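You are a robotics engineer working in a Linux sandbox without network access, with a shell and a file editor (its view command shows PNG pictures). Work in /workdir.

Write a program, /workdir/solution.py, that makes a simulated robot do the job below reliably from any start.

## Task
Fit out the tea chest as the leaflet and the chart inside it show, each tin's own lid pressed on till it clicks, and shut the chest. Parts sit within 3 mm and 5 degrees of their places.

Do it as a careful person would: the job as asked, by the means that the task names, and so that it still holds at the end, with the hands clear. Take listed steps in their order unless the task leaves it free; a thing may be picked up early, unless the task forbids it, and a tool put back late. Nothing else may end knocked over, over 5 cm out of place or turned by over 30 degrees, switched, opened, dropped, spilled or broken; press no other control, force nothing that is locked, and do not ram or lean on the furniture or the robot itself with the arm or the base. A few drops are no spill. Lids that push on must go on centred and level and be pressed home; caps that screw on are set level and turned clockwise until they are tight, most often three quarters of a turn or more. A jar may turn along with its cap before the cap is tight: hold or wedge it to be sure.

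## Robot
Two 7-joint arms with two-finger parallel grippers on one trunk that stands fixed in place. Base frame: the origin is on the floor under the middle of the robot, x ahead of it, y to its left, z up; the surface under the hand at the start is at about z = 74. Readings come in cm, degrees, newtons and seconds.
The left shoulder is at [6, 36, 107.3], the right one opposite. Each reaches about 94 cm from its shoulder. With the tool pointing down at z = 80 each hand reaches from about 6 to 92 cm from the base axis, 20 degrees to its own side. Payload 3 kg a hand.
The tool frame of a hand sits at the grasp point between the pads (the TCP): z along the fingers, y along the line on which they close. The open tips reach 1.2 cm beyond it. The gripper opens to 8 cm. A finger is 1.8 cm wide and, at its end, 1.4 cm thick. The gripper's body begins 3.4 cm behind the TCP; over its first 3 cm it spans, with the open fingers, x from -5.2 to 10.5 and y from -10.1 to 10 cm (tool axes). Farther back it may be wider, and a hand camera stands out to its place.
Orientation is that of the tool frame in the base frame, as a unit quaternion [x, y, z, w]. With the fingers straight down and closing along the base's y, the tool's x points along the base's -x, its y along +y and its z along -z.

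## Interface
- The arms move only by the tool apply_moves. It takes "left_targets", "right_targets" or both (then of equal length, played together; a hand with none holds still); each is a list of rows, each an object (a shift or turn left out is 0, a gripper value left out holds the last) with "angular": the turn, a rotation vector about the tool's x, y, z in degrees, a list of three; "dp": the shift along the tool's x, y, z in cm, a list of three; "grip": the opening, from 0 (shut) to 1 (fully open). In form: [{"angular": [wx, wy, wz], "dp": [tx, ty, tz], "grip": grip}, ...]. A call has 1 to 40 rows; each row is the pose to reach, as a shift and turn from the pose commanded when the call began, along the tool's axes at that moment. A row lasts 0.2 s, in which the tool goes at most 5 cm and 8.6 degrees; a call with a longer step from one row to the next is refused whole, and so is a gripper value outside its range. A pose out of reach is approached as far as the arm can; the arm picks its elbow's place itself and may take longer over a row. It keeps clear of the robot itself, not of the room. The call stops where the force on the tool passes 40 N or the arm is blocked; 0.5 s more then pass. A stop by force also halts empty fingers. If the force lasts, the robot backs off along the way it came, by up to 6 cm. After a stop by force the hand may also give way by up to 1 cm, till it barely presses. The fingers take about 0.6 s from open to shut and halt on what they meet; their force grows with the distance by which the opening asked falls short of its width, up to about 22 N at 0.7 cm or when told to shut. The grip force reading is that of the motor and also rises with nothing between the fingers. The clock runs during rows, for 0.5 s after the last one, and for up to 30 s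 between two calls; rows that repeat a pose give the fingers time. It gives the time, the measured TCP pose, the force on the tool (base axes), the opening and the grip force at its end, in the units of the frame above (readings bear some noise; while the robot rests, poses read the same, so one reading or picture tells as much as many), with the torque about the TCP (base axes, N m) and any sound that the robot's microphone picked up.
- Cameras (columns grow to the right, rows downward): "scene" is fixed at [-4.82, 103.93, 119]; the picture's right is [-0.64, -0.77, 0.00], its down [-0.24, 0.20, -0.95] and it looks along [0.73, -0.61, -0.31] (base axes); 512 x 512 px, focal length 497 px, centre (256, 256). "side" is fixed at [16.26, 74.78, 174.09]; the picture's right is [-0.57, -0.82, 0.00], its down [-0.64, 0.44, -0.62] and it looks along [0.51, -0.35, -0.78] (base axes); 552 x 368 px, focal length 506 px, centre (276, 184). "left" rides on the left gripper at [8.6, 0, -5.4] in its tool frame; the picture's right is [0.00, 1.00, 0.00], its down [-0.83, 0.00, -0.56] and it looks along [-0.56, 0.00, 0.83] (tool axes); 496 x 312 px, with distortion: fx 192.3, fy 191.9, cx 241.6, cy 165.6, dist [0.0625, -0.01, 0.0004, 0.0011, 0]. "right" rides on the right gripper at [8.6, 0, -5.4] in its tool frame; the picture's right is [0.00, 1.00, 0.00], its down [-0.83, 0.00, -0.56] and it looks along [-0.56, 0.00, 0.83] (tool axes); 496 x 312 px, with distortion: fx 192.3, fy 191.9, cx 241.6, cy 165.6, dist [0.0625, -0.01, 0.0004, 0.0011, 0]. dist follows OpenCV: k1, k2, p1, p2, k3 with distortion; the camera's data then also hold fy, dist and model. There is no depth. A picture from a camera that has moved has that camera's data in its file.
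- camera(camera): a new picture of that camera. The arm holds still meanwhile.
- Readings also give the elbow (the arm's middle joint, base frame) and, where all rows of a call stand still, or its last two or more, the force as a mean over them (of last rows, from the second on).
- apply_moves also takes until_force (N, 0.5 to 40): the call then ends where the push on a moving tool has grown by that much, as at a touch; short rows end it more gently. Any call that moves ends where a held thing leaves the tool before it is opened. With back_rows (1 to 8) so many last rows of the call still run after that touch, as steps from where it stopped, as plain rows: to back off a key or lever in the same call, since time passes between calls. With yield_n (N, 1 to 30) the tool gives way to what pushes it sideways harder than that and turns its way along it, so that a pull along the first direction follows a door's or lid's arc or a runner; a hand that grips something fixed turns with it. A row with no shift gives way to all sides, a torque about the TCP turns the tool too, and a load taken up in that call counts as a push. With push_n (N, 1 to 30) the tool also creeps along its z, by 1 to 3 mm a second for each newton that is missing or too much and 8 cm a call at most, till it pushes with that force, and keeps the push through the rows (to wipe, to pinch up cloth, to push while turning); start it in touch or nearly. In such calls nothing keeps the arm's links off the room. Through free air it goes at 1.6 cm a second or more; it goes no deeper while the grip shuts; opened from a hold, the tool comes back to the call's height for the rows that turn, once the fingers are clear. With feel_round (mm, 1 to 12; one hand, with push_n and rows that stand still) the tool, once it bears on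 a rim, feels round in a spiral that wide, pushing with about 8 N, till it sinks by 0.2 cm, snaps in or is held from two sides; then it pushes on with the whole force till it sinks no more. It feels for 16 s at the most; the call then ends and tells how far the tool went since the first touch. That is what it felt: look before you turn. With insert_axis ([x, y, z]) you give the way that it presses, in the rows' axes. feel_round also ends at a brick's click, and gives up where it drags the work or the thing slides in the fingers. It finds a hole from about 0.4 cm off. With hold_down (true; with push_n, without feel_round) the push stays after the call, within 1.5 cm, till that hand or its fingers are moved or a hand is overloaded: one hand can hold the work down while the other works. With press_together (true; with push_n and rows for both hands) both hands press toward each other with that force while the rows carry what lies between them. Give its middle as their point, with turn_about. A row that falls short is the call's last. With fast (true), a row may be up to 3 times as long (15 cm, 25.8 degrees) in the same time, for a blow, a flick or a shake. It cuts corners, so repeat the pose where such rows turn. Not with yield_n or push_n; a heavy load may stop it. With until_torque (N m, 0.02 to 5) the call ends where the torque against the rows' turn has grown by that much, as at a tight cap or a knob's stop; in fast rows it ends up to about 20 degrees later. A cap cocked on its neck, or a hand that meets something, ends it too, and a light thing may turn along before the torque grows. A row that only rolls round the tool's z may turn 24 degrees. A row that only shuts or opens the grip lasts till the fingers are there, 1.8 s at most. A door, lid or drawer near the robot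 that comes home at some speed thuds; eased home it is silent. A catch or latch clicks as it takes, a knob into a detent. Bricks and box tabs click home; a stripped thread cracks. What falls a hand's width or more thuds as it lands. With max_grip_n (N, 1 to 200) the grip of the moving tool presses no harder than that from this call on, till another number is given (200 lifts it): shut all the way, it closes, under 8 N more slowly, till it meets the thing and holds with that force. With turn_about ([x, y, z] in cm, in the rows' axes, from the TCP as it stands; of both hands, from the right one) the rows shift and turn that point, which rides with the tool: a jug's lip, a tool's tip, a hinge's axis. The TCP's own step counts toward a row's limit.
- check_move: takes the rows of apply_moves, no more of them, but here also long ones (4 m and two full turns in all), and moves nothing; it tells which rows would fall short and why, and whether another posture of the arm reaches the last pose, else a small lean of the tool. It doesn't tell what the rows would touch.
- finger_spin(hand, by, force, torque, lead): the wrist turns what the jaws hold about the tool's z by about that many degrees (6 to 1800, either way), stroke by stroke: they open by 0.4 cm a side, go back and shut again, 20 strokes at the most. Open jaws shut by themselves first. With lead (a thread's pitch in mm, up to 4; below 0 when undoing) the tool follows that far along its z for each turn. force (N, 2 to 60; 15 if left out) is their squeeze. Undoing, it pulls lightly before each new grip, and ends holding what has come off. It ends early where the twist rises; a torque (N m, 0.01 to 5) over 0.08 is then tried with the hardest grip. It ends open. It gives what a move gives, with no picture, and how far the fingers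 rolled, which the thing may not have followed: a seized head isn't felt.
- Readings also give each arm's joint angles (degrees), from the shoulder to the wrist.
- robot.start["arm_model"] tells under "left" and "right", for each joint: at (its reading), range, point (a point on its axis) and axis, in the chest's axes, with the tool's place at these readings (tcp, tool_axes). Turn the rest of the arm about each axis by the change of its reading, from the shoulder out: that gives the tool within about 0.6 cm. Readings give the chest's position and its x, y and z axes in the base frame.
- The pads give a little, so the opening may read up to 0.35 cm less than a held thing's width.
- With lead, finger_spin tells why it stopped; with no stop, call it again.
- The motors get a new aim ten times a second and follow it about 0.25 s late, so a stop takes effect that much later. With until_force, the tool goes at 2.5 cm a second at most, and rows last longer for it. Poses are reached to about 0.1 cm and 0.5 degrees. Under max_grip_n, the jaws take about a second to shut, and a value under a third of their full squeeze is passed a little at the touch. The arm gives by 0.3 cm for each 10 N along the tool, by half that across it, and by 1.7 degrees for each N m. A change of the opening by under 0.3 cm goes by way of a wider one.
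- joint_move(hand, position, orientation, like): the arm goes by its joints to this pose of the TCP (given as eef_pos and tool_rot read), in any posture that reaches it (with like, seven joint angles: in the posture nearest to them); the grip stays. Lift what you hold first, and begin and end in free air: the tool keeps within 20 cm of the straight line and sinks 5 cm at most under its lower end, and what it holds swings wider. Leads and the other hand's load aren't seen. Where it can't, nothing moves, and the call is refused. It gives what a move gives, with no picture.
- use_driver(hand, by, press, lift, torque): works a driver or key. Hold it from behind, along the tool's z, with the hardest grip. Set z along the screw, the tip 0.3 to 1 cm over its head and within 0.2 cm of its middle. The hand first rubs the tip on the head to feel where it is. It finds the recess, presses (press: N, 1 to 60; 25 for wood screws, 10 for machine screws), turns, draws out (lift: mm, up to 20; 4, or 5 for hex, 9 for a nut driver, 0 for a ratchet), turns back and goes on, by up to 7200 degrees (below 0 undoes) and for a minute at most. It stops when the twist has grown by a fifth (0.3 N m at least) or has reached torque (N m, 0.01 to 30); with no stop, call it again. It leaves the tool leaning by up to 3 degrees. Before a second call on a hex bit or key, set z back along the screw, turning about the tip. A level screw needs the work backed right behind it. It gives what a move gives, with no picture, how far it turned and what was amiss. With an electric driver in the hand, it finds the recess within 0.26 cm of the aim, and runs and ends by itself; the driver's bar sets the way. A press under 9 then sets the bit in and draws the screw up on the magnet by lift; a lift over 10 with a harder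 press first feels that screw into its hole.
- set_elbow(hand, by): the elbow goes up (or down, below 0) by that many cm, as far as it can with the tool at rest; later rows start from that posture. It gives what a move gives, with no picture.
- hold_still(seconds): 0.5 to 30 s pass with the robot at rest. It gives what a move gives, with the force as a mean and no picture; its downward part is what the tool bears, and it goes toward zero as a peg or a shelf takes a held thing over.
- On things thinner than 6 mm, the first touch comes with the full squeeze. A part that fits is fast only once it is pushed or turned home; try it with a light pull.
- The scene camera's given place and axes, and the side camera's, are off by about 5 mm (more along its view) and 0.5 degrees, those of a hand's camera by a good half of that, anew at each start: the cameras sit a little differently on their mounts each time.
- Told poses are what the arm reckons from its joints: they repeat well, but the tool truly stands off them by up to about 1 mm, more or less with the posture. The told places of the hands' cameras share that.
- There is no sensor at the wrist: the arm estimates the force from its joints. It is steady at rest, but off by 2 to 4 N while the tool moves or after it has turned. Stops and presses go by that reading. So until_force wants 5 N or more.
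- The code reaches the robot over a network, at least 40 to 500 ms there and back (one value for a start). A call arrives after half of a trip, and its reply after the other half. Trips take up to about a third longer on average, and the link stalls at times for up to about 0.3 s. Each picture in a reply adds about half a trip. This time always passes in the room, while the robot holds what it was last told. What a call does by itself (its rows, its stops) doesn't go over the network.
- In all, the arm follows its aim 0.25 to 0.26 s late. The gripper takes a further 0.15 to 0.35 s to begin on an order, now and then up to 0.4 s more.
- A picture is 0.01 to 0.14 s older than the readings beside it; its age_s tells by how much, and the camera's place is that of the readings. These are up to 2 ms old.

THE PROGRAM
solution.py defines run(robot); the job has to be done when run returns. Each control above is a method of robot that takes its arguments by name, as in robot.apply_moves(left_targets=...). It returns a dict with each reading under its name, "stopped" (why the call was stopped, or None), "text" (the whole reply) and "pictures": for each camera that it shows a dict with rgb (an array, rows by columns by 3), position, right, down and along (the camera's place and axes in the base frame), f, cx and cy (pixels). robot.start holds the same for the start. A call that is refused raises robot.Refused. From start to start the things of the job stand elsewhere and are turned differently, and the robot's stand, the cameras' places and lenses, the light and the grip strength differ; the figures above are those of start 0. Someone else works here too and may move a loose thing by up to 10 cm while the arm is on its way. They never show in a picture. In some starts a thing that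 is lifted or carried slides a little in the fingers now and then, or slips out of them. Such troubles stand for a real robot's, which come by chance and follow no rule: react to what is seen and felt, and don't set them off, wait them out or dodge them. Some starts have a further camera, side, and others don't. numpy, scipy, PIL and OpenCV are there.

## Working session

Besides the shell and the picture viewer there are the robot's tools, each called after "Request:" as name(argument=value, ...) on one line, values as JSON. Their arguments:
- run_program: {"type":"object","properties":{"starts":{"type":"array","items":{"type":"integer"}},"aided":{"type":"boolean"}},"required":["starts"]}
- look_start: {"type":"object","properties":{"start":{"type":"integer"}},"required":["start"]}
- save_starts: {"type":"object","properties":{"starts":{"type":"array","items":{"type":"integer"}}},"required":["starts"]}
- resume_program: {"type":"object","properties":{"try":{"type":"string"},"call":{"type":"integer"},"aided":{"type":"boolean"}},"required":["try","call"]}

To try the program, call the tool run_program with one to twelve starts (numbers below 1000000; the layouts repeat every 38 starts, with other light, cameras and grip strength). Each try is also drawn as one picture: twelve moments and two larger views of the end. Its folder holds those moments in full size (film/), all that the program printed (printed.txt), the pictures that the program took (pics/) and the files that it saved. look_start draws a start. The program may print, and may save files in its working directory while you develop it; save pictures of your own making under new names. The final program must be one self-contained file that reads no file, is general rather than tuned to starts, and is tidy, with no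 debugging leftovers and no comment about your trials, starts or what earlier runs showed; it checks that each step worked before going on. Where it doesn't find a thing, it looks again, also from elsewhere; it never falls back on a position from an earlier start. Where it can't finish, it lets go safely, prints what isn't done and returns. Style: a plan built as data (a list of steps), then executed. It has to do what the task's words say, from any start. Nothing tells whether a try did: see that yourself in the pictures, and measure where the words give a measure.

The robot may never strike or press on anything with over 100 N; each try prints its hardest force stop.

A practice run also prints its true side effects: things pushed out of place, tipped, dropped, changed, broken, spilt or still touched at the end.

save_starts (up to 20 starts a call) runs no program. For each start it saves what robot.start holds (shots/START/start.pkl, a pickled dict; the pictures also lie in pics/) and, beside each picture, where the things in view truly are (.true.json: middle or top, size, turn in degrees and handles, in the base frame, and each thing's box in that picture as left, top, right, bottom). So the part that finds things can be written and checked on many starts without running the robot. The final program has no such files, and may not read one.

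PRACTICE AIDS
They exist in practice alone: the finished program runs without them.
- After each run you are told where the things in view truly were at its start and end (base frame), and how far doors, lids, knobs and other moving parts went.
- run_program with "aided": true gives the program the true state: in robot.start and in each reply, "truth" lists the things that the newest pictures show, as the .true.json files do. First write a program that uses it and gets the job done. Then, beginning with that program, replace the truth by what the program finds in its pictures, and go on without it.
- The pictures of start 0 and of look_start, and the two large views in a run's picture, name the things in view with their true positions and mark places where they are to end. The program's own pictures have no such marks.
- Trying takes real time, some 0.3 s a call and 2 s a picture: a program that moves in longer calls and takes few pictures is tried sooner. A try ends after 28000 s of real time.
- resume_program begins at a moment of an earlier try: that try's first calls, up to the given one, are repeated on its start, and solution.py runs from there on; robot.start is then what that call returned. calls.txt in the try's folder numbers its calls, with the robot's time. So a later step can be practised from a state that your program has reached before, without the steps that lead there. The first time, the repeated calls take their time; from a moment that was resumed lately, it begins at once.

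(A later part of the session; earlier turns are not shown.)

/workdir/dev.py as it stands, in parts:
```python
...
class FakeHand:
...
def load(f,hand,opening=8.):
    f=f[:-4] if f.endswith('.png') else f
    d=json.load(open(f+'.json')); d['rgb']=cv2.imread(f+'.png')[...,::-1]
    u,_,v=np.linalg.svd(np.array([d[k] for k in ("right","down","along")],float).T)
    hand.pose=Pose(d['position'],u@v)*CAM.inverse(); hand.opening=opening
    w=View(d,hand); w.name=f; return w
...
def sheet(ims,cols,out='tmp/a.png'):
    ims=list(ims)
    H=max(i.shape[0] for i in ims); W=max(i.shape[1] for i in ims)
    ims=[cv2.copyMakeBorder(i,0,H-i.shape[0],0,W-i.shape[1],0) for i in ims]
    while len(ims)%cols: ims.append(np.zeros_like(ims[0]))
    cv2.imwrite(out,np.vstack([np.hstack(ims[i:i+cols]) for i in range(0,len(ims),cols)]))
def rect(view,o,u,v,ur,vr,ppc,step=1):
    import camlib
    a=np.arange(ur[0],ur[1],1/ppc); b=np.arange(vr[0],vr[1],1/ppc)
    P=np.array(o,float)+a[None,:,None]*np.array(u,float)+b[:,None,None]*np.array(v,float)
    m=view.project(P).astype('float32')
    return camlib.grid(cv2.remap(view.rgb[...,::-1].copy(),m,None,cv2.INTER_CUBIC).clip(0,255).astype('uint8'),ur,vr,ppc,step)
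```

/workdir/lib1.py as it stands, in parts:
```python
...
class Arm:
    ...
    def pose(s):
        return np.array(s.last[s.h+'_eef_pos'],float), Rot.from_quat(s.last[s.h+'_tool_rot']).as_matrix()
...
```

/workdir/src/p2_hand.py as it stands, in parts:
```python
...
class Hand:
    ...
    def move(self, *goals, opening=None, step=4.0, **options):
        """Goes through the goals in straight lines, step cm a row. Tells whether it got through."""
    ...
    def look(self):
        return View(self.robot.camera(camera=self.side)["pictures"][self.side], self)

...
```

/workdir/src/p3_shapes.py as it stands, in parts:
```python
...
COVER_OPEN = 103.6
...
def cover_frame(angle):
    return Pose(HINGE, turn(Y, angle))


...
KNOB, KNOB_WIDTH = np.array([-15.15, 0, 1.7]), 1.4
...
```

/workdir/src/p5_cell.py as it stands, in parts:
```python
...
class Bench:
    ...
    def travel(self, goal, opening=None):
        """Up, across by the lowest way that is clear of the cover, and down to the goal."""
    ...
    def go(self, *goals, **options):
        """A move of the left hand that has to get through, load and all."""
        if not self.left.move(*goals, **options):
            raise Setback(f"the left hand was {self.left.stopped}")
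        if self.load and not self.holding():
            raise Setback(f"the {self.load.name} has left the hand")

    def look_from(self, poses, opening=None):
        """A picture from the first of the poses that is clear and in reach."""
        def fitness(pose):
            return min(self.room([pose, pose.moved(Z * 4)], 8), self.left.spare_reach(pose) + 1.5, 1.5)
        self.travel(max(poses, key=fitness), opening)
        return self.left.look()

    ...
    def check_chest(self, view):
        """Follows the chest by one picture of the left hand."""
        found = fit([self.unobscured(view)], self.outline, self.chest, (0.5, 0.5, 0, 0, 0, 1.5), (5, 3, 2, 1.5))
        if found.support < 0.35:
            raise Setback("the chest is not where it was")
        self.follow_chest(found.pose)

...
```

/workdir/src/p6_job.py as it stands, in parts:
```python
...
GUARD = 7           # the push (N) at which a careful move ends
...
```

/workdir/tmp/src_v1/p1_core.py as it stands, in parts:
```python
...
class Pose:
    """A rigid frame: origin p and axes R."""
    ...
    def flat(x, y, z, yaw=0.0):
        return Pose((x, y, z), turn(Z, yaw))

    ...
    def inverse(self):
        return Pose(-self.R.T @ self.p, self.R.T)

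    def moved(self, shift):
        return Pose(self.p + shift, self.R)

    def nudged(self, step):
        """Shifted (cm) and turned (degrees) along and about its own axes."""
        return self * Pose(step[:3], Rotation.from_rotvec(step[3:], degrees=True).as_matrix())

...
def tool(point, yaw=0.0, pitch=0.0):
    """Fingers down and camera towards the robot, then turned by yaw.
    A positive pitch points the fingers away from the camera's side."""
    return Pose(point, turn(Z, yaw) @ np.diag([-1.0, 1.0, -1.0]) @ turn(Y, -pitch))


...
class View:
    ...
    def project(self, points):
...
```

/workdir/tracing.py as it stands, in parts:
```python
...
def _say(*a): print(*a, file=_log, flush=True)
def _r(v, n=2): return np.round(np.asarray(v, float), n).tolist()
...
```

```bash
cd /workdir; cat src/p6_job.py src/p9_plan.py mk.py src/tracing.py 2>/dev/null || cat tracing.py
```

```text
# ------------------------------------------------------------------ the steps

GUARD = 7           # the push (N) at which a careful move ends
ENTRY = RIM - FLOOR
LID_SEAT = 5.2      # height of a lid's lower edge on its tin
HOVER = 3.5
CENTRED = 0.17


def cell_place(row, column):
    return Pose(((0.5 - row) * CELL, (1.5 - column) * CELL, FLOOR))


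def plate_grip(plate):
    return tool((0, plate.offset, plate.height - 0.5), -90, 15)


class Job(Bench):

    def look_round(self):
        views = self.find_chest()
        self.read_chart(self.calibrate(views))
        views += self.sweep(LOW_SURVEY)
        self.find_tray(views)
        self.take_stock(views)

    def recover(self):
        hand = self.left
        if self.load and not self.holding():
            self.load.pose = self.load = None
        hand.move(hand.pose.moved(Z * 3), step=1)
        self.right.move(self.right.pose.moved(Z * max(0, PARKED.p[2] - 10 - self.right.pose.p[2])), PARKED)
        if not self.load:
            self.take_stock(self.sweep(SURVEY + LOW_SURVEY))

    # ---- the tray

    def slide_tray(self, goal):
        """The right hand takes the tray by the rails of its nearest holder."""
        grip = Pose((*HOLDERS["first short divider"], 0)) * tool((0, -2.6, TRAY_TOP + 1.6), 90, 8)
        self.travel(self.chest * tool((-10, 4, 18), -40, 10), opening=8)
        start, end = self.tray * grip, goal * grip
        self.right.move(start.moved(Z * 16), start.moved(Z * 4), opening=3.3)
        self.right.settle(start.moved(Z * 3.2))
        if self.right.move(start, step=0.5, until_force=GUARD):
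            self.right.grip(0)
            self.right.move(self.right.pose.moved(Z * 0.03), end, step=0.8)
            self.right.grip(3.3)
            self.follow_tray(Pose.flat(*(self.right.pose * grip.inverse()).p[:2], self.table, goal.yaw))
        self.right.move(self.right.pose.moved(Z * 4), self.right.pose.moved(Z * 16), PARKED)
        views = [self.look_from([self.tray * tool((-5, y, 20), yaw, 0)], 8) for y, yaw in ((6, -25),)]
        found = fit(views, tray_outline, self.tray, (1, 1, 0, 0, 0, 3), (10, 6, 3, 2))
        self.follow_tray(found.pose)

    def draw_tray(self):
        plates = [thing for thing in self.things.values() if isinstance(thing.shape, Plate)]
        for distance in range(15):
            shift = -distance * self.tray.R[:, 0]
            if all(self.left.spare_reach((plate.pose * plate_grip(plate.shape)).moved(shift)) > 1 for plate in plates):
                break
        self.slide_tray(self.tray.moved(shift))

    def return_tray(self):
        self.slide_tray(self.tray_home)

    # ---- picking up and putting down

    def pick(self, thing, grip, lift=2.0):
        """Goes down from over the grip, shuts and lifts."""
        hand, opening = self.left, self.left.opening
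        self.go(grip, step=0.5, until_force=GUARD)
        hand.grip(0)
        held = hand.pose.inverse() * thing.pose
        self.load, self.in_hand = thing, held.moved(-Y * held(Z * thing.shape.height)[1])
        if not self.holding():
            self.let_go(opening)
            raise Setback(f"the fingers missed the {thing.name}")
        self.go(hand.pose.moved(Z * lift), step=0.7)

    def bring(self, place, shift=0):
        """The pose of the hand that holds its load at a place in the chest, or so far from it."""
        return self.chest * place.moved(shift) * self.in_hand.inverse()

    def height_over(self, place):
        return self.held().p[2] - self.table - place.p[2]

    def check_load(self, views):
        """Finds how the load sits in the fingers. Gives the angle by which it has swung between them."""
        held, shape, hand = self.in_hand, self.load.shape, self.left

        def outline(eye):
            return placed(shape.outline(held.inverse()(eye)), held)

        guesses = [hand.pose.nudged((0, 0, slid, 0, swung, 0)) for slid in (0, 0.5) for swung in (0, -4, 4, -9, 9)]
        best = max((fit(views, outline, guess, (0.3, 0.05, 0.3, 0.7, 3, 0.7), (5, 3, 2)) for guess in guesses),
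                   key=lambda found: found.count)
        found = fit(views, outline, best.pose, (0.3, 0.05, 0.3, 0.7, 3, 0.7), (2, 1.5))
        if found.support < 0.45:
            raise Setback(f"the {self.load.name} is not to be seen in the fingers")
        change = hand.pose.inverse() * found.pose
        _say("   in hand", _r(change.p), _r(change.spin(), 1), round(found.support, 2), found.count)
        trust = 1 if np.linalg.norm(change.p) > 0.4 or np.linalg.norm(change.spin()) > 2.5 else 0.5
        self.in_hand = Pose().nudged(trust * np.r_[change.p, change.spin()]) * held
        return change.spin()[1]

    def let_go(self, opening):
        self.load.pose, self.load = self.held(), None
        self.left.grip(opening)

    # ---- the dividers

    def take_divider(self, thing):
        plate = thing.shape

        def outline(eye):
            return plate.outline(eye, RAIL_HEIGHT + 0.2)

        views = [self.look_from([thing.pose * tool((-4, 4, 12), -40, 10)], 8)]
        thing.pose = fit(views, outline, thing.pose, (0.2, 0.6, 0, 0, 0, 1), (6, 4, 2, 1.5)).pose
        views.append(self.look_from([(thing.pose * plate_grip(plate)).moved(Z * HOVER)], 2.8))
        found = fit(views, outline, thing.pose, (0.2, 0.3, 0, 0, 0, 1), (4, 2, 1.5))
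        if found.support < 0.5:
            raise Setback(f"the {thing.name} is not where it was")
        thing.pose = found.pose
        self.go((thing.pose * plate_grip(plate)).moved(Z * 2.4), step=1.2)
        self.pick(thing, thing.pose * plate_grip(plate))

    def watch_divider(self):
        """Both cameras find the chest and the divider. Gives the angle by which that has swung."""
        views = [self.left.look(), self.right.look()]
        self.check_chest(views[0])
        fit([self.unobscured(views[1])], self.outline, self.chest, (0,) * 6, (10, 6, 4, 2, 1.5), calibrate=True)
        return self.check_load(views)

    def fit_divider(self, name, place, watch):
        """The near corner goes into its groove first and up to the groove's end; then the far one is lowered."""
        thing, hand = self.things[name], self.left
        corner = Pose(Y * thing.shape.length / 2)

        def slanted(ahead, height, rise):
            slant = turn(X, -np.degrees(rise / thing.shape.length))
            return self.bring(place * corner * Pose((0, ahead, height), slant) * corner.inverse())

        if not self.load:
            self.take_divider(thing)
        self.travel(self.bring(place.moved((-1, 0, ENTRY + 0.9))))
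        self.right.move((self.chest * watch).moved(Z * 10), self.chest * watch, opening=0 if thing.shape is LONG else 8)
        self.watch_divider()
        self.go(slanted(-0.15, ENTRY + 0.3, 1.1), step=0.7)
        hand.settle(slanted(-0.15, ENTRY + 0.3, 1.1))
        hand.move(slanted(-0.15, ENTRY - 0.5, 1.1), slanted(0.2, ENTRY - 0.55, 1.1), slanted(0.2, ENTRY - 0.6, 1.1),
                  slanted(0.2, ENTRY - 0.7, 0), slanted(0.1, ENTRY - 1.1, 0), step=0.15, until_force=14)
        swung = self.watch_divider()
        if abs(np.radians(swung)) * thing.shape.length > 0.7 or self.height_over(place) > ENTRY - 0.6:
            raise Setback(f"the {name} missed its grooves")
        here = hand.pose
        hand.move(here.moved(Z * -(self.height_over(place) + 0.8)), step=0.25, until_force=18)
        if self.height_over(place) > 0.25:
            raise Setback(f"the {name} stuck in its grooves")
        self.let_go(2.2)
        thing.pose, thing.fitted = self.chest * place, True
        self.go(hand.pose.moved(Z * 2.5), hand.pose.moved(Z * 5 - self.chest.R[:, 0] * 2), step=1.5)
        self.right.move(self.right.pose.moved(Z * 10), PARKED)

    # ---- tins, jar, infuser and lids

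    def spot(self, view, thing):
        """Follows a turned thing by a close view."""
        found = self.stand([view], thing, thing.pose)
        costs = {other: mismatch([view], found.pose, other) for other in self.peers(thing)}
        if found.support < 0.5 or costs[thing] > min(costs.values()) + 0.1:
            raise Setback(f"the {thing.name} is not where it was")
        thing.pose = found.pose

    def find_label(self, thing):
        yaws = []
        for side in (-40, 40, -100, 100):
            view = self.look_from([thing.pose * tool(Z * (thing.shape.height + HOVER), side, 12)], 8)
            self.spot(view, thing)
            yaw = label_yaw(view, thing)
            _say("   label", yaw)
            if yaw is not None:
                agreeing = [other for other in yaws if abs(other - yaw) < 6]
                yaws.append(yaw)
                thing.pose = Pose.flat(*thing.pose.p, np.mean([yaw, *agreeing]))
                if agreeing:
                    break

    def choose_grip(self, thing, place, way):
        """The grip, in the thing's frame, that leaves the most room at both ends."""
        shape = thing.shape
        depth = -0.25 if shape is LID else min(shape.height + FLOOR - RIM - 1.55, 0.6)

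        def room(poses, opening):
            return min(self.room(poses, 2 * shape.radius + opening, but=(thing, *([CHEST_BOX] if opening < 1 else []))),
                       *(self.left.spare_reach(pose) for pose in poses))

        def taking(grip):
            return room([thing.pose * grip], 1.6)

        def putting(grip):
            return room([self.chest * place.moved(shift) * grip for shift in way], 0.7)

        def merit(grip):
            rooms = [putting(grip), *([taking(grip)] if thing.label else [])]
            return min(*rooms, 0.8) + 0.02 * min(rooms) - 0.002 * abs(grip.tilt - 168)

        grip = max((tool(Z * (shape.height - depth), yaw, pitch) for yaw in range(-55, 56, 5) for pitch in (8, 12, 16)),
                   key=merit)
        if not thing.label:
            headings = sorted(range(-90, 91, 10), key=lambda heading: abs(heading + 10))
            thing.pose = Pose.flat(*thing.pose.p, 0)
            yaw = max((heading - grip.heading for heading in headings),
                      key=lambda yaw: min(taking(Pose.flat(0, 0, 0, yaw) * grip), 0.8 if shape is not LID else 0.2))
            thing.pose = Pose.flat(*thing.pose.p, yaw)
        _say("   grip", grip.heading, 180 - grip.tilt, taking(grip), putting(grip))
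        return grip

    def take_round(self, thing, place, way):
        if thing.pose is None:
            raise Setback(f"the {thing.name} is not to be seen")
        if thing.label:
            self.find_label(thing)
        grip = self.choose_grip(thing, place, way)
        self.spot(self.look_from([(thing.pose * grip).moved(Z * HOVER)], 2 * thing.shape.radius + 1.6), thing)
        self.go((thing.pose * grip).moved(Z * 2.4), step=1.2)
        self.pick(thing, thing.pose * grip)

    def set_down(self, place):
        """Lowers the load, which is in its cell already, to the floor."""
        self.left.settle(self.bring(place, Z * 0.25))
        self.left.move(self.bring(place, Z * -0.4), step=0.15, until_force=5)

    def withdraw(self):
        """Lets go in the chest, backs off and looks where the thing stands."""
        hand, thing = self.left, self.load
        self.let_go(2 * thing.shape.radius + 0.7)
        thing.pose, thing.fitted = Pose.flat(*thing.pose.p, thing.pose.yaw), True
        self.go(hand.pose.moved(Z * 2.2), hand.pose.moved(Z * 4.5 - self.chest.R[:, 0] * 2), step=1.2)
        view = hand.look()
        self.check_chest(view)
        thing.pose.p[2] = self.table + FLOOR + (LID_SEAT if thing.shape is LID else 0)
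        hidden = 0 if thing.shape is LID else ENTRY
        found = fit([view], lambda eye: thing.shape.outline(eye, hidden), thing.pose, (0.3, 0.3, 0, 0, 0, 0),
                    (5, 3, 2, 1.5))
        if found.support < 0.4:
            thing.fitted = False
            raise Setback(f"the {thing.name} does not stand where it was put")
        thing.pose = found.pose

    def centre(self, thing, place):
        """Lets go of a thing in its cell, and shifts it till it stands in the middle."""
        hand, grip = self.left, self.in_hand.inverse()
        for _ in range(3):
            self.withdraw()
            off = (self.chest * place).inverse()(thing.pose.p)[:2]
            _say("   off", thing.name, _r(off))
            if np.linalg.norm(off) < CENTRED:
                return
            self.go((thing.pose * grip).moved(Z * 2.2), step=1.2)
            self.pick(thing, thing.pose * grip, 0.25)
            self.set_down(place)
        self.withdraw()

    def fit_item(self, cell):
        thing, hand, place = self.chart[cell], self.left, cell_place(*cell)
        way = [(-3, 0, CARRY - FLOOR), Z * (ENTRY + 0.6), Z * 2, Z * 0]
        if not self.load:
            self.take_round(thing, place, way)
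        self.travel(self.bring(place, way[0]))
        view = hand.look()
        self.check_chest(view)
        self.check_load([view])
        self.go(self.bring(place, way[1]), step=1.2)
        hand.move(self.bring(place, Z * 0.3), step=0.5, until_force=GUARD)
        if self.height_over(place) > 0.6:
            raise Setback(f"the {thing.name} missed its cell")
        self.set_down(place)
        self.centre(thing, place)

    def fit_lid(self, tea):
        tin, lid, hand = self.things[f"{tea} tin"], self.things[f"{tea} lid"], self.left
        home = cell_place(*next(cell for cell, thing in self.chart.items() if thing is tin)).moved(Z * LID_SEAT)
        way = [(-2.5, 0, 6), Z * 1.6, Z * 0]
        if not self.load:
            self.take_round(lid, home, way)
        self.travel(self.bring(home, way[0]))
        view = hand.look()
        self.check_chest(view)
        self.check_load([view])
        tin.pose = fit([view.without(self.held()(LID.points()))], lambda eye: TIN.outline(eye, ENTRY), tin.pose,
                       (0.2, 0.2, 0, 0, 0, 0), (3, 2, 1.5)).pose
        off = self.chest.inverse()(tin.pose.p + Z * LID_SEAT) - home.p
        place = home.moved(off * (1 - 0.08 / max(np.linalg.norm(off), 0.08)))
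        self.go(self.bring(place, way[1]), step=1.2)
        hand.settle(self.bring(place, way[1]))
        for force in (GUARD, 20):
            hand.move(self.bring(place, Z * -0.8), step=0.2, until_force=force)
            if "snap" in hand.heard or "click" in hand.heard:
                break
        else:
            raise Setback(f"the {tea} lid did not click")
        self.centre(lid, home)
        tin.pose = lid.pose.moved(Z * -LID_SEAT)

    # ---- the cover

    def find_cover(self):
        """Sees how far the cover stands open."""
        views = self.sweep([self.chest * tool((-12, y, 17), -3 * y, 22) for y in (8, -8)])
        fits = [fit(views, cover_outline, self.chest * cover_frame(angle), (0, 0, 0, 0, 3, 0))
                for angle in np.arange(0, 110, 4)]
        best = max(fits, key=lambda found: found.support)
        self.angle = (self.chest.inverse() * best.pose).spin()[1]
        _say("   cover", self.angle, best.support)

    def shut_chest(self):
        hand = self.left

        def grip(angle):
            return self.chest * tool(cover_frame(angle)(KNOB - 0.35 * X), 0, np.interp(angle, (0, COVER_OPEN), (40, 20)))

        self.check_chest(self.look_from([self.chest * tool((-3, 0, 19), 0, 10)], 4))
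        self.travel(grip(self.angle).moved(Z * 3))
        self.go(grip(self.angle), step=0.5, until_force=GUARD)
        hand.grip(0, max_grip_n=10)
        if abs(hand.opening - KNOB_WIDTH) < 0.5:
            if hand.move(*(grip(angle) for angle in np.arange(self.angle, 6, -3))):
                hand.move(*(grip(angle) for angle in np.arange(min(self.angle, 6), -1.5, -0.5)), until_force=5)
        hand.grip(4, max_grip_n=200)
        self.go(hand.pose.nudged((0, 0, -5, 0, 0, 0)), step=1.5)
        self.angle = 0
        self.find_cover()
        if self.angle > 1.5:
            raise Setback("the cover is not down")
TRIES = 3
PLAN = [
    ("find the chest and the parts, and read the chart", Job.look_round, ()),
    ("draw the tray of dividers within reach", Job.draw_tray, ()),
    ("fit the long divider", Job.fit_divider, ("long divider", Pose(Z * FLOOR), tool((-15, -6, 11), 15, 28))),
    *((f"fit the {name}", Job.fit_divider, (name, Pose.flat(0, y, FLOOR, 90), tool((-7, y - 17, 11), 65, 28)))
      for name, y in (("second short divider", CELL), ("third short divider", 0), ("first short divider", -CELL))),
    ("push the tray back", Job.return_tray, ()),
    *((f"fill cell {column + 1} of the {('back', 'front')[row]} row", Job.fit_item, ((row, column),))
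      for row, column in CHART_DISCS),
    *((f"press the {tea} lid on", Job.fit_lid, (tea,)) for tea in TEAS),
    ("shut the chest", Job.shut_chest, ()),
]


def run(robot):
    job = Job(robot)
    for done, (task, step, arguments) in enumerate(PLAN):
        for attempt in range(TRIES):
            try:
                if attempt:
                    job.recover()
                step(job, *arguments)
                break
            except Setback as trouble:
                print(f"Trying to {task}: {trouble}.")
        else:
            print("Not done:", "; ".join(task for task, _, _ in PLAN[done:]))
            return
    print("The tea chest is fitted out and shut.")
# mk.py [final] [resume=TRY:STEP] [stop=STEP] [tail=FILE]
import glob,sys,pickle
o=dict(a.split('=') if '=' in a else (a,1) for a in sys.argv[1:])
s='\n\n'.join(open(f).read() for f in sorted(glob.glob('/workdir/src/p*.py')))
if 'final' not in o:
    r=None
    if 'resume' in o:
        t,i=o['resume'].split(':'); st=pickle.load(open(glob.glob(f'/workdir/runs/{t}/**/states.pkl',recursive=True)[0],'rb'))[int(i)]
        r=(int(i),pickle.dumps(st)); print('resume at call',st['call'])
    if 'tail' in o: s+='\n\n'+open(o['tail']).read()
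    s+=f"\n\n_RESUME={r!r}\n_STOP={o.get('stop')}\n"+open('/workdir/tracing.py').read()
open('/workdir/solution.py','w').write(s); compile(s,'s','exec')
# ---- development tracing (not part of the final program)
import time as _time, traceback as _tb, pickle as _pickle, sys as _sys
_log = open("log.txt", "w"); _n = [0]; _job = []
def _say(*a): print(*a, file=_log, flush=True)
def _r(v, n=2): return np.round(np.asarray(v, float), n).tolist()
def _who(): return "<".join([f.name for f in _tb.extract_stack()[::-1][2:] if f.name not in ("play", "move", "run", "go") and f.name[0] not in "_<"][:3])
_play, _look, _fit, _init, _run0 = Hand.play, Hand.look, fit, Job.__init__, run
_known = ("left_", "right_", "chest ", "time_s", "left joints", "right joints")
def _p(self, rows, **o):
    _n[0] += 1; ok = _play(self, rows, **o); j = _job[0]
    extra = [l for l in self.text.split("\n") if l and not l.startswith(_known) and not l.startswith("stopped in")]
    el = [l for l in self.text.split("\n") if l.startswith(self.side + "_elbow")]
    loc = _r(j.chest.inverse()(self.pose.p)) if j.chest is not None else ""
    _say(f"{_n[0]:3d} {self.side[0]} {_who()} n{len(rows)} {o or ''} p{_r(self.pose.p,1)} c{loc} h{self.pose.heading:.0f} F{_r(self.force,1)} w{self.opening}",
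         el[0][11:] if self.side == "right" and el else "", (self.stopped or "").replace("the force on the tool changed by as much as was asked; the commanded pose now lies on the row's line, as far along as the tool got", "F"), extra or "")
    return ok
def _l(self):
    _n[0] += 1; v = _look(self); v.number = _n[0]; _say(f"{_n[0]:3d} {self.side[0]} look {_who()}"); return v
_fits = []
def fit(views, outline, pose, sigma, *a, **k):
    f = _fit(views, outline, pose, sigma, *a, **k); w = _who()
    if "recognise" not in w and "find_cover" not in w and not ("check_load" in w and len(a[0]) == 3):
        d = pose.inverse() * f.pose
        _say(f"      fit#{len(_fits)} {w} {[v.number for v in views]} d{_r(d.p)} r{_r(d.spin(),1)} -> {_r(f.pose.p)} {f.pose.yaw:.1f} s{f.support:.2f} n{f.count}",
             f"mount {_r(views[0].hand.mount.p)} {_r(views[0].hand.mount.spin())}" if k.get("calibrate") else "")
        _fits.append([(v.number, v.hand.side, v.opening, _r([*v.hand.mount.p, *v.hand.mount.spin()], 4),
                       placed(outline(f.pose.inverse()(v.camera.p)), f.pose).astype("float32")) for v in views])
    return f
def _i(self, robot): _init(self, robot); _job.append(self)
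Hand.play, Hand.look, Job.__init__ = _p, _l, _i
def _state(j):
    P = lambda p: None if p is None else (p.p, p.R)
    return dict(chest=P(j.chest), tray=P(j.tray), tray_home=P(j.tray_home), angle=j.angle, lm=P(j.left.mount), rm=P(j.right.mount),
                chart={k: v.name for k, v in j.chart.items()}, things={k: (P(t.pose), t.fitted) for k, t in j.things.items()}, call=_n[0])
def _restore(j, s):
    P = lambda p: None if p is None else Pose(p[0], np.array(p[1]))
    j.chest, j.tray, j.tray_home, j.angle, j.left.mount, j.right.mount = P(s["chest"]), P(s["tray"]), P(s["tray_home"]), s["angle"], P(s["lm"]), P(s["rm"])
    j.chart = {k: j.things[v] for k, v in s["chart"].items()}; _n[0] = s["call"]
    for k, (p, f) in s["things"].items(): j.things[k].pose, j.things[k].fitted = P(p), f
_states = {}
def _wrap(i, task, step):
    def _w(job, *a):
        if _RESUME and i < _RESUME[0]: return
        if _RESUME and i == _RESUME[0] and not _states: _restore(job, _pickle.loads(_RESUME[1]))
        if _STOP is not None and i >= _STOP: return
        _states.setdefault(i, _state(job)); _pickle.dump(_states, open("states.pkl", "wb"))
        _say(f"=== step {i} after call {_n[0]}: {task}"); t = _time.process_time()
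        try: return step(job, *a)
        except Setback as e: _say("!!! setback", e); raise
        finally:
            _say(f"    cpu {_time.process_time()-t:.1f}"); _pickle.dump(_fits, open("fits.pkl", "wb"))
            if i == 0: _say({k: v.name for k, v in job.chart.items()}, {k: None if t.pose is None else _r(t.pose.p, 1) for k, t in job.things.items()})
            if _sys.exc_info()[0] is None: _states[i + 1] = _state(job); _pickle.dump(_states, open("states.pkl", "wb"))
    return _w
PLAN = [(t, _wrap(i, t, s), a) for i, (t, s, a) in enumerate(PLAN)]
```

```bash
cd /workdir; ls runs/016_start0 runs/016_start0/film; cat runs/016_start0/log.txt | head -30; cat sf.py
```

```text
runs/016_start0:
calls.txt
film
film.png
fits.pkl
log.txt
pics
printed.txt
solution.py
states.pkl

runs/016_start0/film:
00_109s.png
01_117s.png
02_123s.png
03_131s.png
04_138s.png
05_148s.png
06_156s.png
07_165s.png
08_174s.png
09_185s.png
10_195s.png
11_205s.png
=== step 3 after call 63: shut the chest
 64 l travel<look_from<shut_chest n13  p[71.0, 26.7, 93.1] c[-3.06, 0.03, 19.17] h13 F[2.8, 4.4, 0.0] w3.96   
 65 l look look_from<shut_chest
      fit#0 check_chest<shut_chest [65] d[-0.07, 0.08, 0.0] r[0.0, 0.0, 0.1] -> [73.95, 27.43, 73.96] 13.2 s0.80 n292 
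 66 l travel<shut_chest n4  p[86.0, 30.2, 96.9] c[12.34, -0.08, 22.97] h13 F[2.7, 4.2, 0.3] w3.96   
 67 l shut_chest n6 {'until_force': 7} p[86.1, 30.2, 94.2] c[12.44, -0.03, 20.21] h13 F[0.5, -0.3, 0.2] w3.96   
 68 l grip<shut_chest n1 {'max_grip_n': 10} p[86.0, 30.3, 94.2] c[12.4, 0.03, 20.26] h13 F[1.3, 2.6, 0.3] w1.56   
 69 l shut_chest n33  p[66.0, 25.5, 83.1] c[-8.22, -0.08, 9.12] h13 F[-3.6, -0.5, 0.0] w1.56   
 70 l shut_chest n15 {'until_force': 5} p[66.0, 25.5, 82.2] c[-8.22, -0.05, 8.24] h13 F[-0.5, 0.0, 0.7] w1.56  stopped in row 8 (left hand): F ['heard: thud']
 71 l grip<shut_chest n1 {'max_grip_n': 200} p[65.9, 25.5, 82.2] c[-8.23, -0.04, 8.24] h13 F[-1.1, 0.4, 0.9] w3.98   
 72 l shut_chest n4  p[62.8, 24.8, 86.1] c[-11.43, 0.02, 12.13] h13 F[0.8, 0.3, 0.9] w3.98   
 73 l travel<look_from<sweep n4  p[60.5, 32.5, 90.9] c[-11.98, 8.0, 16.96] h-11 F[-1.8, 0.0, -1.8] w7.98   
 74 l look look_from<sweep<find_cover
 75 l travel<look_from<sweep n7  p[64.0, 17.0, 90.9] c[-12.02, -7.93, 16.98] h37 F[0.3, 1.8, -0.5] w7.98   
 76 l look look_from<sweep<find_cover
   cover 10.64243587959035 0.3722627737226277
!!! setback the cover is not down
    cpu 1.0
 77 l recover n3  p[64.1, 17.0, 94.0] c[-11.97, -7.94, 20.02] h37 F[1.0, 2.8, -0.4] w7.98   
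 78 r recover n2  p[40.0, -18.0, 105.0] c[-43.4, -36.51, 31.07] h-0 F[-3.2, 1.8, 1.8] w7.98 : [-1.2, -37.58, 139.1]  
 79 l travel<look_from<sweep n11  p[61.9, 57.9, 103.0] c[-4.77, 32.44, 29.02] h0 F[-1.8, -0.2, -0.1] w7.98   
 80 l look look_from<sweep<recover
 81 l travel<look_from<sweep n5  p[62.1, 40.1, 103.0] c[-8.61, 15.05, 29.01] h0 F[-2.0, 0.5, 0.7] w7.98   
 82 l look look_from<sweep<recover
 83 l travel<look_from<sweep n5  p[62.0, 21.9, 103.0] c[-12.92, -2.62, 29.05] h-0 F[-2.3, 2.5, 1.1] w7.98   
 84 l look look_from<sweep<recover
 85 l travel<look_from<sweep n5  p[62.0, 4.0, 103.1] c[-17.01, -20.06, 29.1] h-0 F[-1.9, 0.2, -0.1] w7.98   
 86 l look look_from<sweep<recover
 87 l travel<look_from<sweep n4  p[56.0, -2.0, 94.0] c[-24.19, -24.57, 20.02] h0 F[-1.1, 1.0, -0.4] w7.98   
 88 l look look_from<sweep<recover
# sf.py run scale cols item... ; item = fN (a fit) or N (a picture)
from dev import *
import pickle
run='runs/'+sys.argv[1]; s=float(sys.argv[2]); cols=int(sys.argv[3]); F=pickle.load(open(run+'/fits.pkl','rb')); ims=[]
fs=sorted(f for f in glob.glob(run+'/pics/*.png') if not os.path.basename(f).startswith('000'))
nums=[int(l.split()[0]) for l in open(run+'/log.txt') if l.split()[2:3]==['look']]
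name=dict(zip(nums,fs[-len(nums):]))
for a in sys.argv[4:]:
    if a[0]=='f':
        k,*sel=a[1:].split(':')
        for i,(n,side,op,m,E) in enumerate(F[int(k)]):
            if sel and str(i) not in sel: continue
            v=load(name[n],FakeHand(m),op); v.name=f'{a} {n}'; ims.append(draw(v,E.astype(float),s,1.5))
    else:
        v=load(name[int(a)],FakeHand()); v.name=a; ims.append(draw(v,None,s))
sheet(ims,cols)
```

View /workdir/runs/016_start0/film.png

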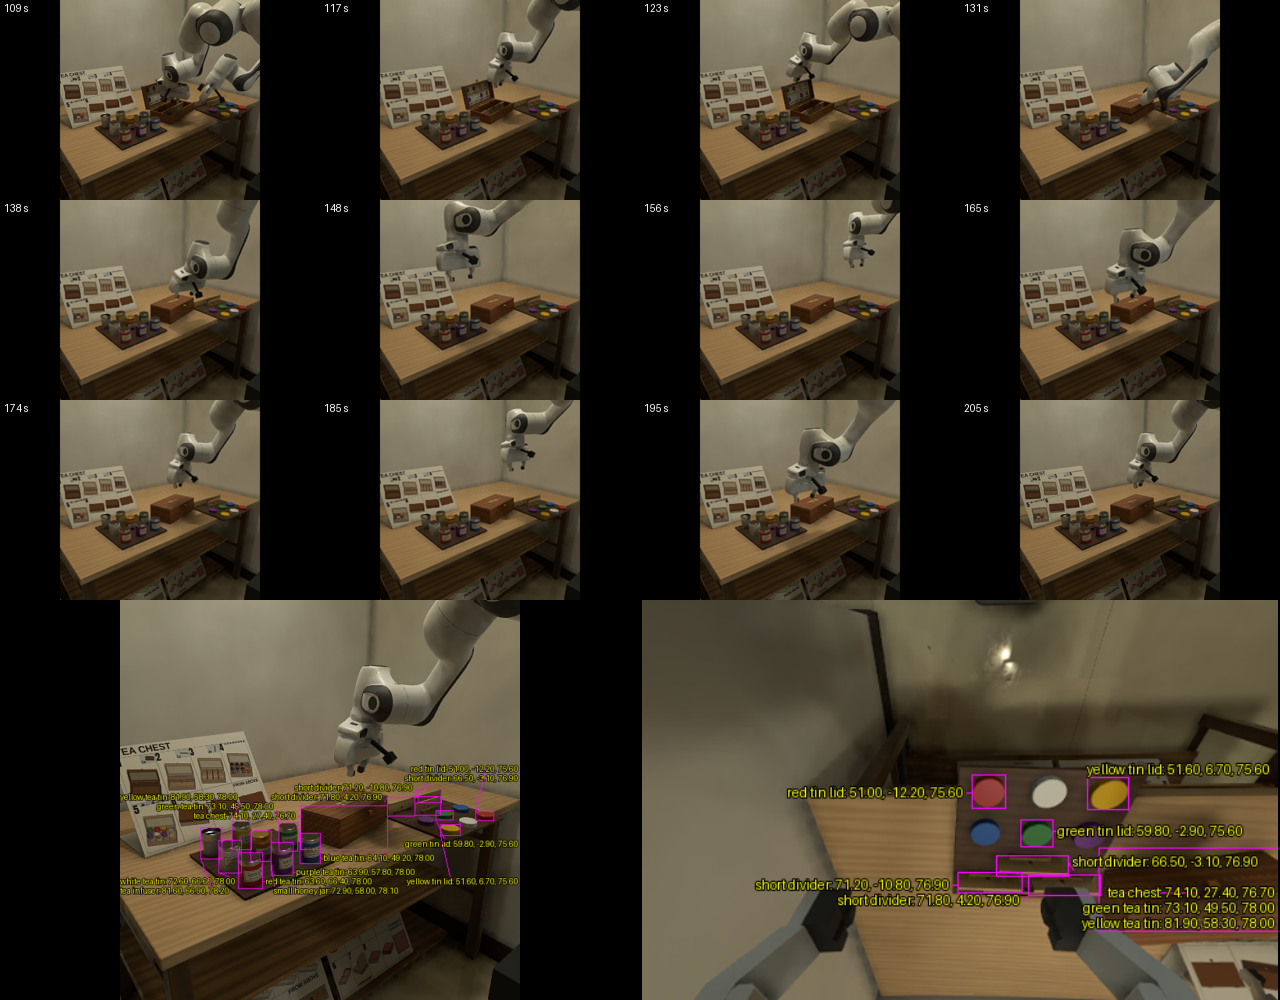

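```bash
cd /workdir; cat dev.py; python sf.py 016_start0 2 2 65 74 76 84; ls runs/016_start0/pics | head -50
```

```text
import json, glob, cv2, numpy as np, os, sys
from scipy.spatial.transform import Rotation
def build(parts=None):
    fs=parts or sorted(glob.glob('/workdir/src/p*.py'))
    return '\n\n'.join(open(f).read() for f in fs)
exec(build())
CAM=Pose((8.6,0,-5.4),np.array([[0,1,0],[-.8277,0,-.5612],[-.5612,0,.8277]]).T)
u,_,v=np.linalg.svd(CAM.R); CAM.R=u@v
class FakeHand:
    def __init__(s,m=None): s.mount=Pose().nudged(np.zeros(6) if m is None else np.array(m,float)); s.opening=8.
def load(f,hand,opening=8.):
    f=f[:-4] if f.endswith('.png') else f
    d=json.load(open(f+'.json')); d['rgb']=cv2.imread(f+'.png')[...,::-1]
    u,_,v=np.linalg.svd(np.array([d[k] for k in ("right","down","along")],float).T)
    hand.pose=Pose(d['position'],u@v)*CAM.inverse(); hand.opening=opening
    w=View(d,hand); w.name=f; return w
def draw(view,edges=None,s=3,span=None,image=None,pts=None,gamma=0.7,mask=False):
    im=cv2.resize(view.rgb[...,::-1],None,fx=s,fy=s,interpolation=cv2.INTER_CUBIC).clip(0,255)
    im=(255*(im/255.)**gamma).astype('uint8').copy()
    if mask: im[cv2.resize(view.free,None,fx=s,fy=s,interpolation=cv2.INTER_NEAREST)==0,2]=200
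    def dot(p,c): cv2.circle(im,tuple(int(round(16*((a+.5)*s-.5))) for a in p),14,c,-1,cv2.LINE_AA,4)
    if edges is not None and len(edges):
        if span:
            e,found,ac,ok=match(view,edges,span,view.smooth if image is None else image)
            at=view.project(e[:,:3])
            for p,q,k in zip(at,found,ok): dot(p,(0,255,0) if k and np.linalg.norm(p-q)<1 else (0,0,255))
        else:
            for p in view.project(edges[:,:3]): dot(p,(0,255,0))
    if pts is not None:
        for p in view.project(np.array(pts)).reshape(-1,2): dot(p,(255,255,0))
    im=cv2.rotate(im,cv2.ROTATE_180)
    cv2.putText(im,view.name.split('/')[-1],(5,16),0,0.5,(0,255,255),1)
    return im
def sheet(ims,cols,out='tmp/a.png'):
    ims=list(ims)
    H=max(i.shape[0] for i in ims); W=max(i.shape[1] for i in ims)
    ims=[cv2.copyMakeBorder(i,0,H-i.shape[0],0,W-i.shape[1],0) for i in ims]
    while len(ims)%cols: ims.append(np.zeros_like(ims[0]))
    cv2.imwrite(out,np.vstack([np.hstack(ims[i:i+cols]) for i in range(0,len(ims),cols)]))
def rect(view,o,u,v,ur,vr,ppc,step=1):
    import camlib
    a=np.arange(ur[0],ur[1],1/ppc); b=np.arange(vr[0],vr[1],1/ppc)
    P=np.array(o,float)+a[None,:,None]*np.array(u,float)+b[:,None,None]*np.array(v,float)
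    m=view.project(P).astype('float32')
    return camlib.grid(cv2.remap(view.rgb[...,::-1].copy(),m,None,cv2.INTER_CUBIC).clip(0,255).astype('uint8'),ur,vr,ppc,step)
085_left.json
085_left.png
097_left.json
097_left.png
099_left.json
099_left.png
104_left.json
104_left.png
106_left.json
106_left.png
108_left.json
108_left.png
111_left.json
111_left.png
113_left.json
113_left.png
115_left.json
115_left.png
118_left.json
118_left.png
120_left.json
120_left.png
123_left.json
123_left.png
127_left.json
127_left.png
129_left.json
129_left.png
132_left.json
132_left.png
134_left.json
134_left.png
136_left.json
136_left.png
138_left.json
138_left.png
141_left.json
141_left.png
143_left.json
143_left.png
145_left.json
145_left.png
```

View /workdir/tmp/a.png

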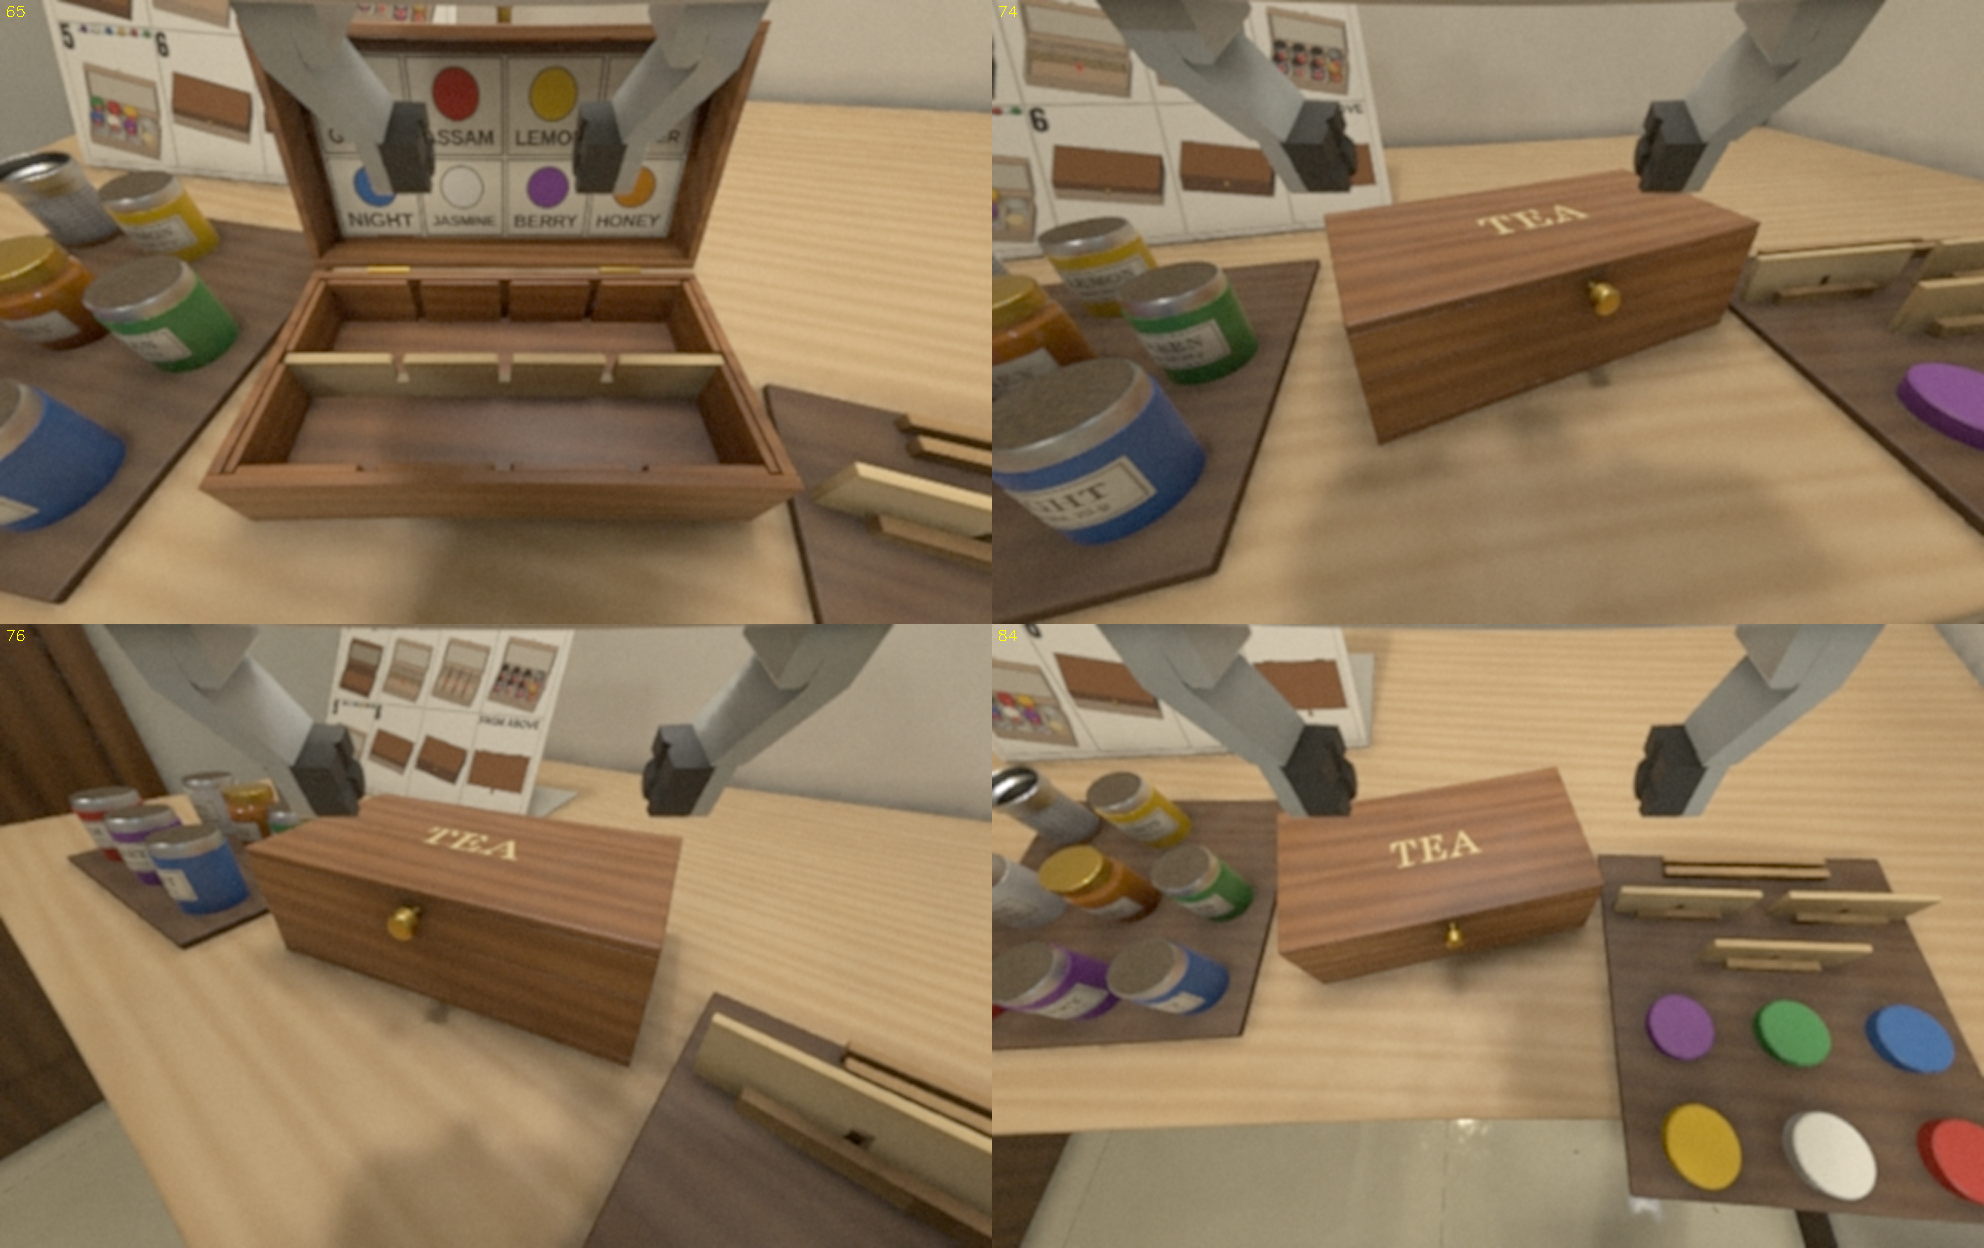

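```bash
cd /workdir; cat > t9.py <<'E'
from dev import *
import pickle
run='runs/016_start0'
st=pickle.load(open(run+'/states.pkl','rb'))[3]
h=FakeHand(); h.mount=Pose(st['lm'][0],np.array(st['lm'][1]))
chest=Pose.flat(73.95,27.43,73.96,13.2)
vs=[load(f'{run}/pics/{n}_left.png',h) for n in ('097','099','111','108','113')]
ims=[rect(v,chest((-6.92,0,0)),-chest.R[:,1],-Z,(-15,15),(-11,1),30) for v in vs[:3]]
sheet(ims,1)
# knob triangulation
A=[];b=[]
for v in vs[:3]:
    c=v.project(chest((-8.1,0,7.2)))
    r=v.rgb; yy,xx=np.mgrid[:312,:496]
    m=(np.hypot(xx-c[0],yy-c[1])<16)&(r[...,1]/r[...,0]>0.66)&(r[...,2]/r[...,0]<0.4)
    print(c,xx[m].mean(),yy[m].mean(),m.sum())
E
python t9.py
```

```text
[190.77248018 161.23652756] 190.25 166.33333333333334 72
[294.43173391 161.37822472] 292.7671232876712 165.53424657534248 73
[377.44725761 152.25552234] 377.37931034482756 152.98275862068965 58
```

View /workdir/tmp/a.png

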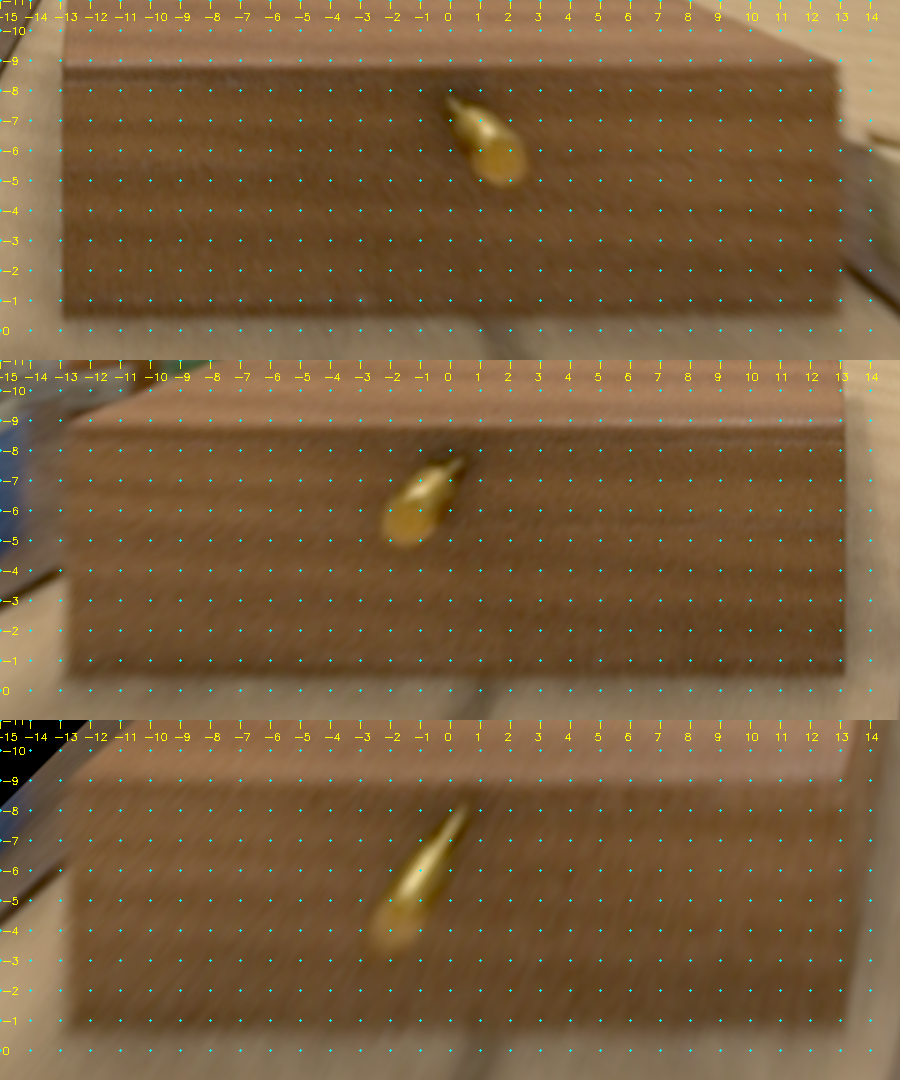

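```bash
cd /workdir; cat tmp/tail1.py; cat > tmp/tail2.py <<'E'
def _exp(self):
    hand = self.left
    def grip(angle):
        return self.chest * tool(cover_frame(angle)(KNOB - 0.6 * X), 0, np.interp(angle, (0, COVER_OPEN), (40, 20)))
    self.check_chest(self.look_from([self.chest * tool((-3, 0, 19), 0, 10)], 4))
    self.travel(grip(self.angle).moved(Z * 3))
    self.go(grip(self.angle), step=0.5, until_force=GUARD)
    hand.look()
    hand.grip(0)
    a = self.angle
    for b in (90, 60, 30, 12, 8, 6, 4, 3, 2, 1, 0, -1):
        hand.move(*(grip(angle) for angle in np.linspace(a, b, int((a - b) / (3 if b > 10 else 0.3)) + 2)[1:]))
        a = b
        _say("angle", b, _r(self.chest.inverse()(grip(b).p)))
        if b in (90, 60, 30, 12, 4, 0): hand.look()
        if hand.force[2] > 8: break
    hand.grip(4)
    self.go(hand.pose.nudged((0, 0, -5, 0, 0, 0)), step=1.5)
    hand.look()
PLAN = PLAN[:3] + [("exp", _exp, ())]
E
python mk.py resume=010_start0:3 tail=tmp/tail2.py
```

```text
PLAN[3] = PLAN[-1]; del PLAN[4:]
resume at call 63
```

Request:
resume_program(try="010_start0", call=63)

```text
start 0: the program ran to its end; ended at 150 s after 22 calls; force stops 0; side effects: none; picture: runs/017_start0/film.png
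truly, at the start (base frame, cm): tea chest middle [74.0, 27.5, 76.7], turned -77.0 degrees; long divider middle [87.5, -3.9, 76.9], turned -92.0 degrees; short divider middle [82.8, 3.8, 76.9], turned -92.0 degrees; short divider middle [82.3, -11.2, 76.9], turned -92.0 degrees; short divider middle [77.5, -3.6, 76.9], turned -92.0 degrees; green tea tin middle [73.1, 49.5, 78.0], turned -102.0 degrees; red tea tin middle [63.6, 66.4, 78.0], turned -88.0 degrees; yellow tea tin middle [81.9, 58.3, 78.0], turned -74.0 degrees; blue tea tin middle [64.1, 49.2, 78.0], turned -102.0 degrees; white tea tin middle [72.6, 66.6, 78.0], turned -88.0 degrees; purple tea tin middle [63.9, 57.8, 78.0], turned -74.0 degrees; tea infuser middle [81.6, 66.9, 78.2], turned -178.0 degrees; small honey jar middle [72.9, 58.0, 78.1], turned -88.0 degrees; green tin lid middle [70.8, -3.3, 75.6], turned 178.0 degrees; red tin lid middle [61.9, -12.2, 75.6], turned 178.0 degrees; yellow tin lid middle [62.6, 6.2, 75.6], turned 178.0 degrees
truly, at the end (base frame, cm): tea chest middle [73.8, 27.4, 76.7], turned -76.0 degrees; long divider middle [73.8, 27.3, 77.0], turned -77.0 degrees; short divider middle [71.8, 4.2, 76.9], turned -93.0 degrees; short divider middle [71.2, -10.8, 76.9], turned -92.0 degrees; short divider middle [66.5, -3.1, 76.9], turned -92.0 degrees; green tea tin middle [73.1, 49.5, 78.0], turned -102.0 degrees; red tea tin middle [63.6, 66.4, 78.0], turned -88.0 degrees; yellow tea tin middle [81.9, 58.3, 78.0], turned -74.0 degrees; blue tea tin middle [64.1, 49.2, 78.0], turned -102.0 degrees; white tea tin middle [72.6, 66.6, 78.0], turned -88.0 degrees; purple tea tin middle [63.9, 57.8, 78.0], turned -74.0 degrees; tea infuser middle [81.6, 66.9, 78.2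], turned -178.0 degrees; small honey jar middle [72.9, 58.0, 78.1], turned -88.0 degrees; green tin lid middle [59.8, -2.9, 75.6], turned 178.0 degrees; red tin lid middle [51.0, -12.2, 75.6], turned -180.0 degrees; yellow tin lid middle [51.6, 6.7, 75.6], turned 178.0 degrees
The tea chest is fitted out and shut.
```

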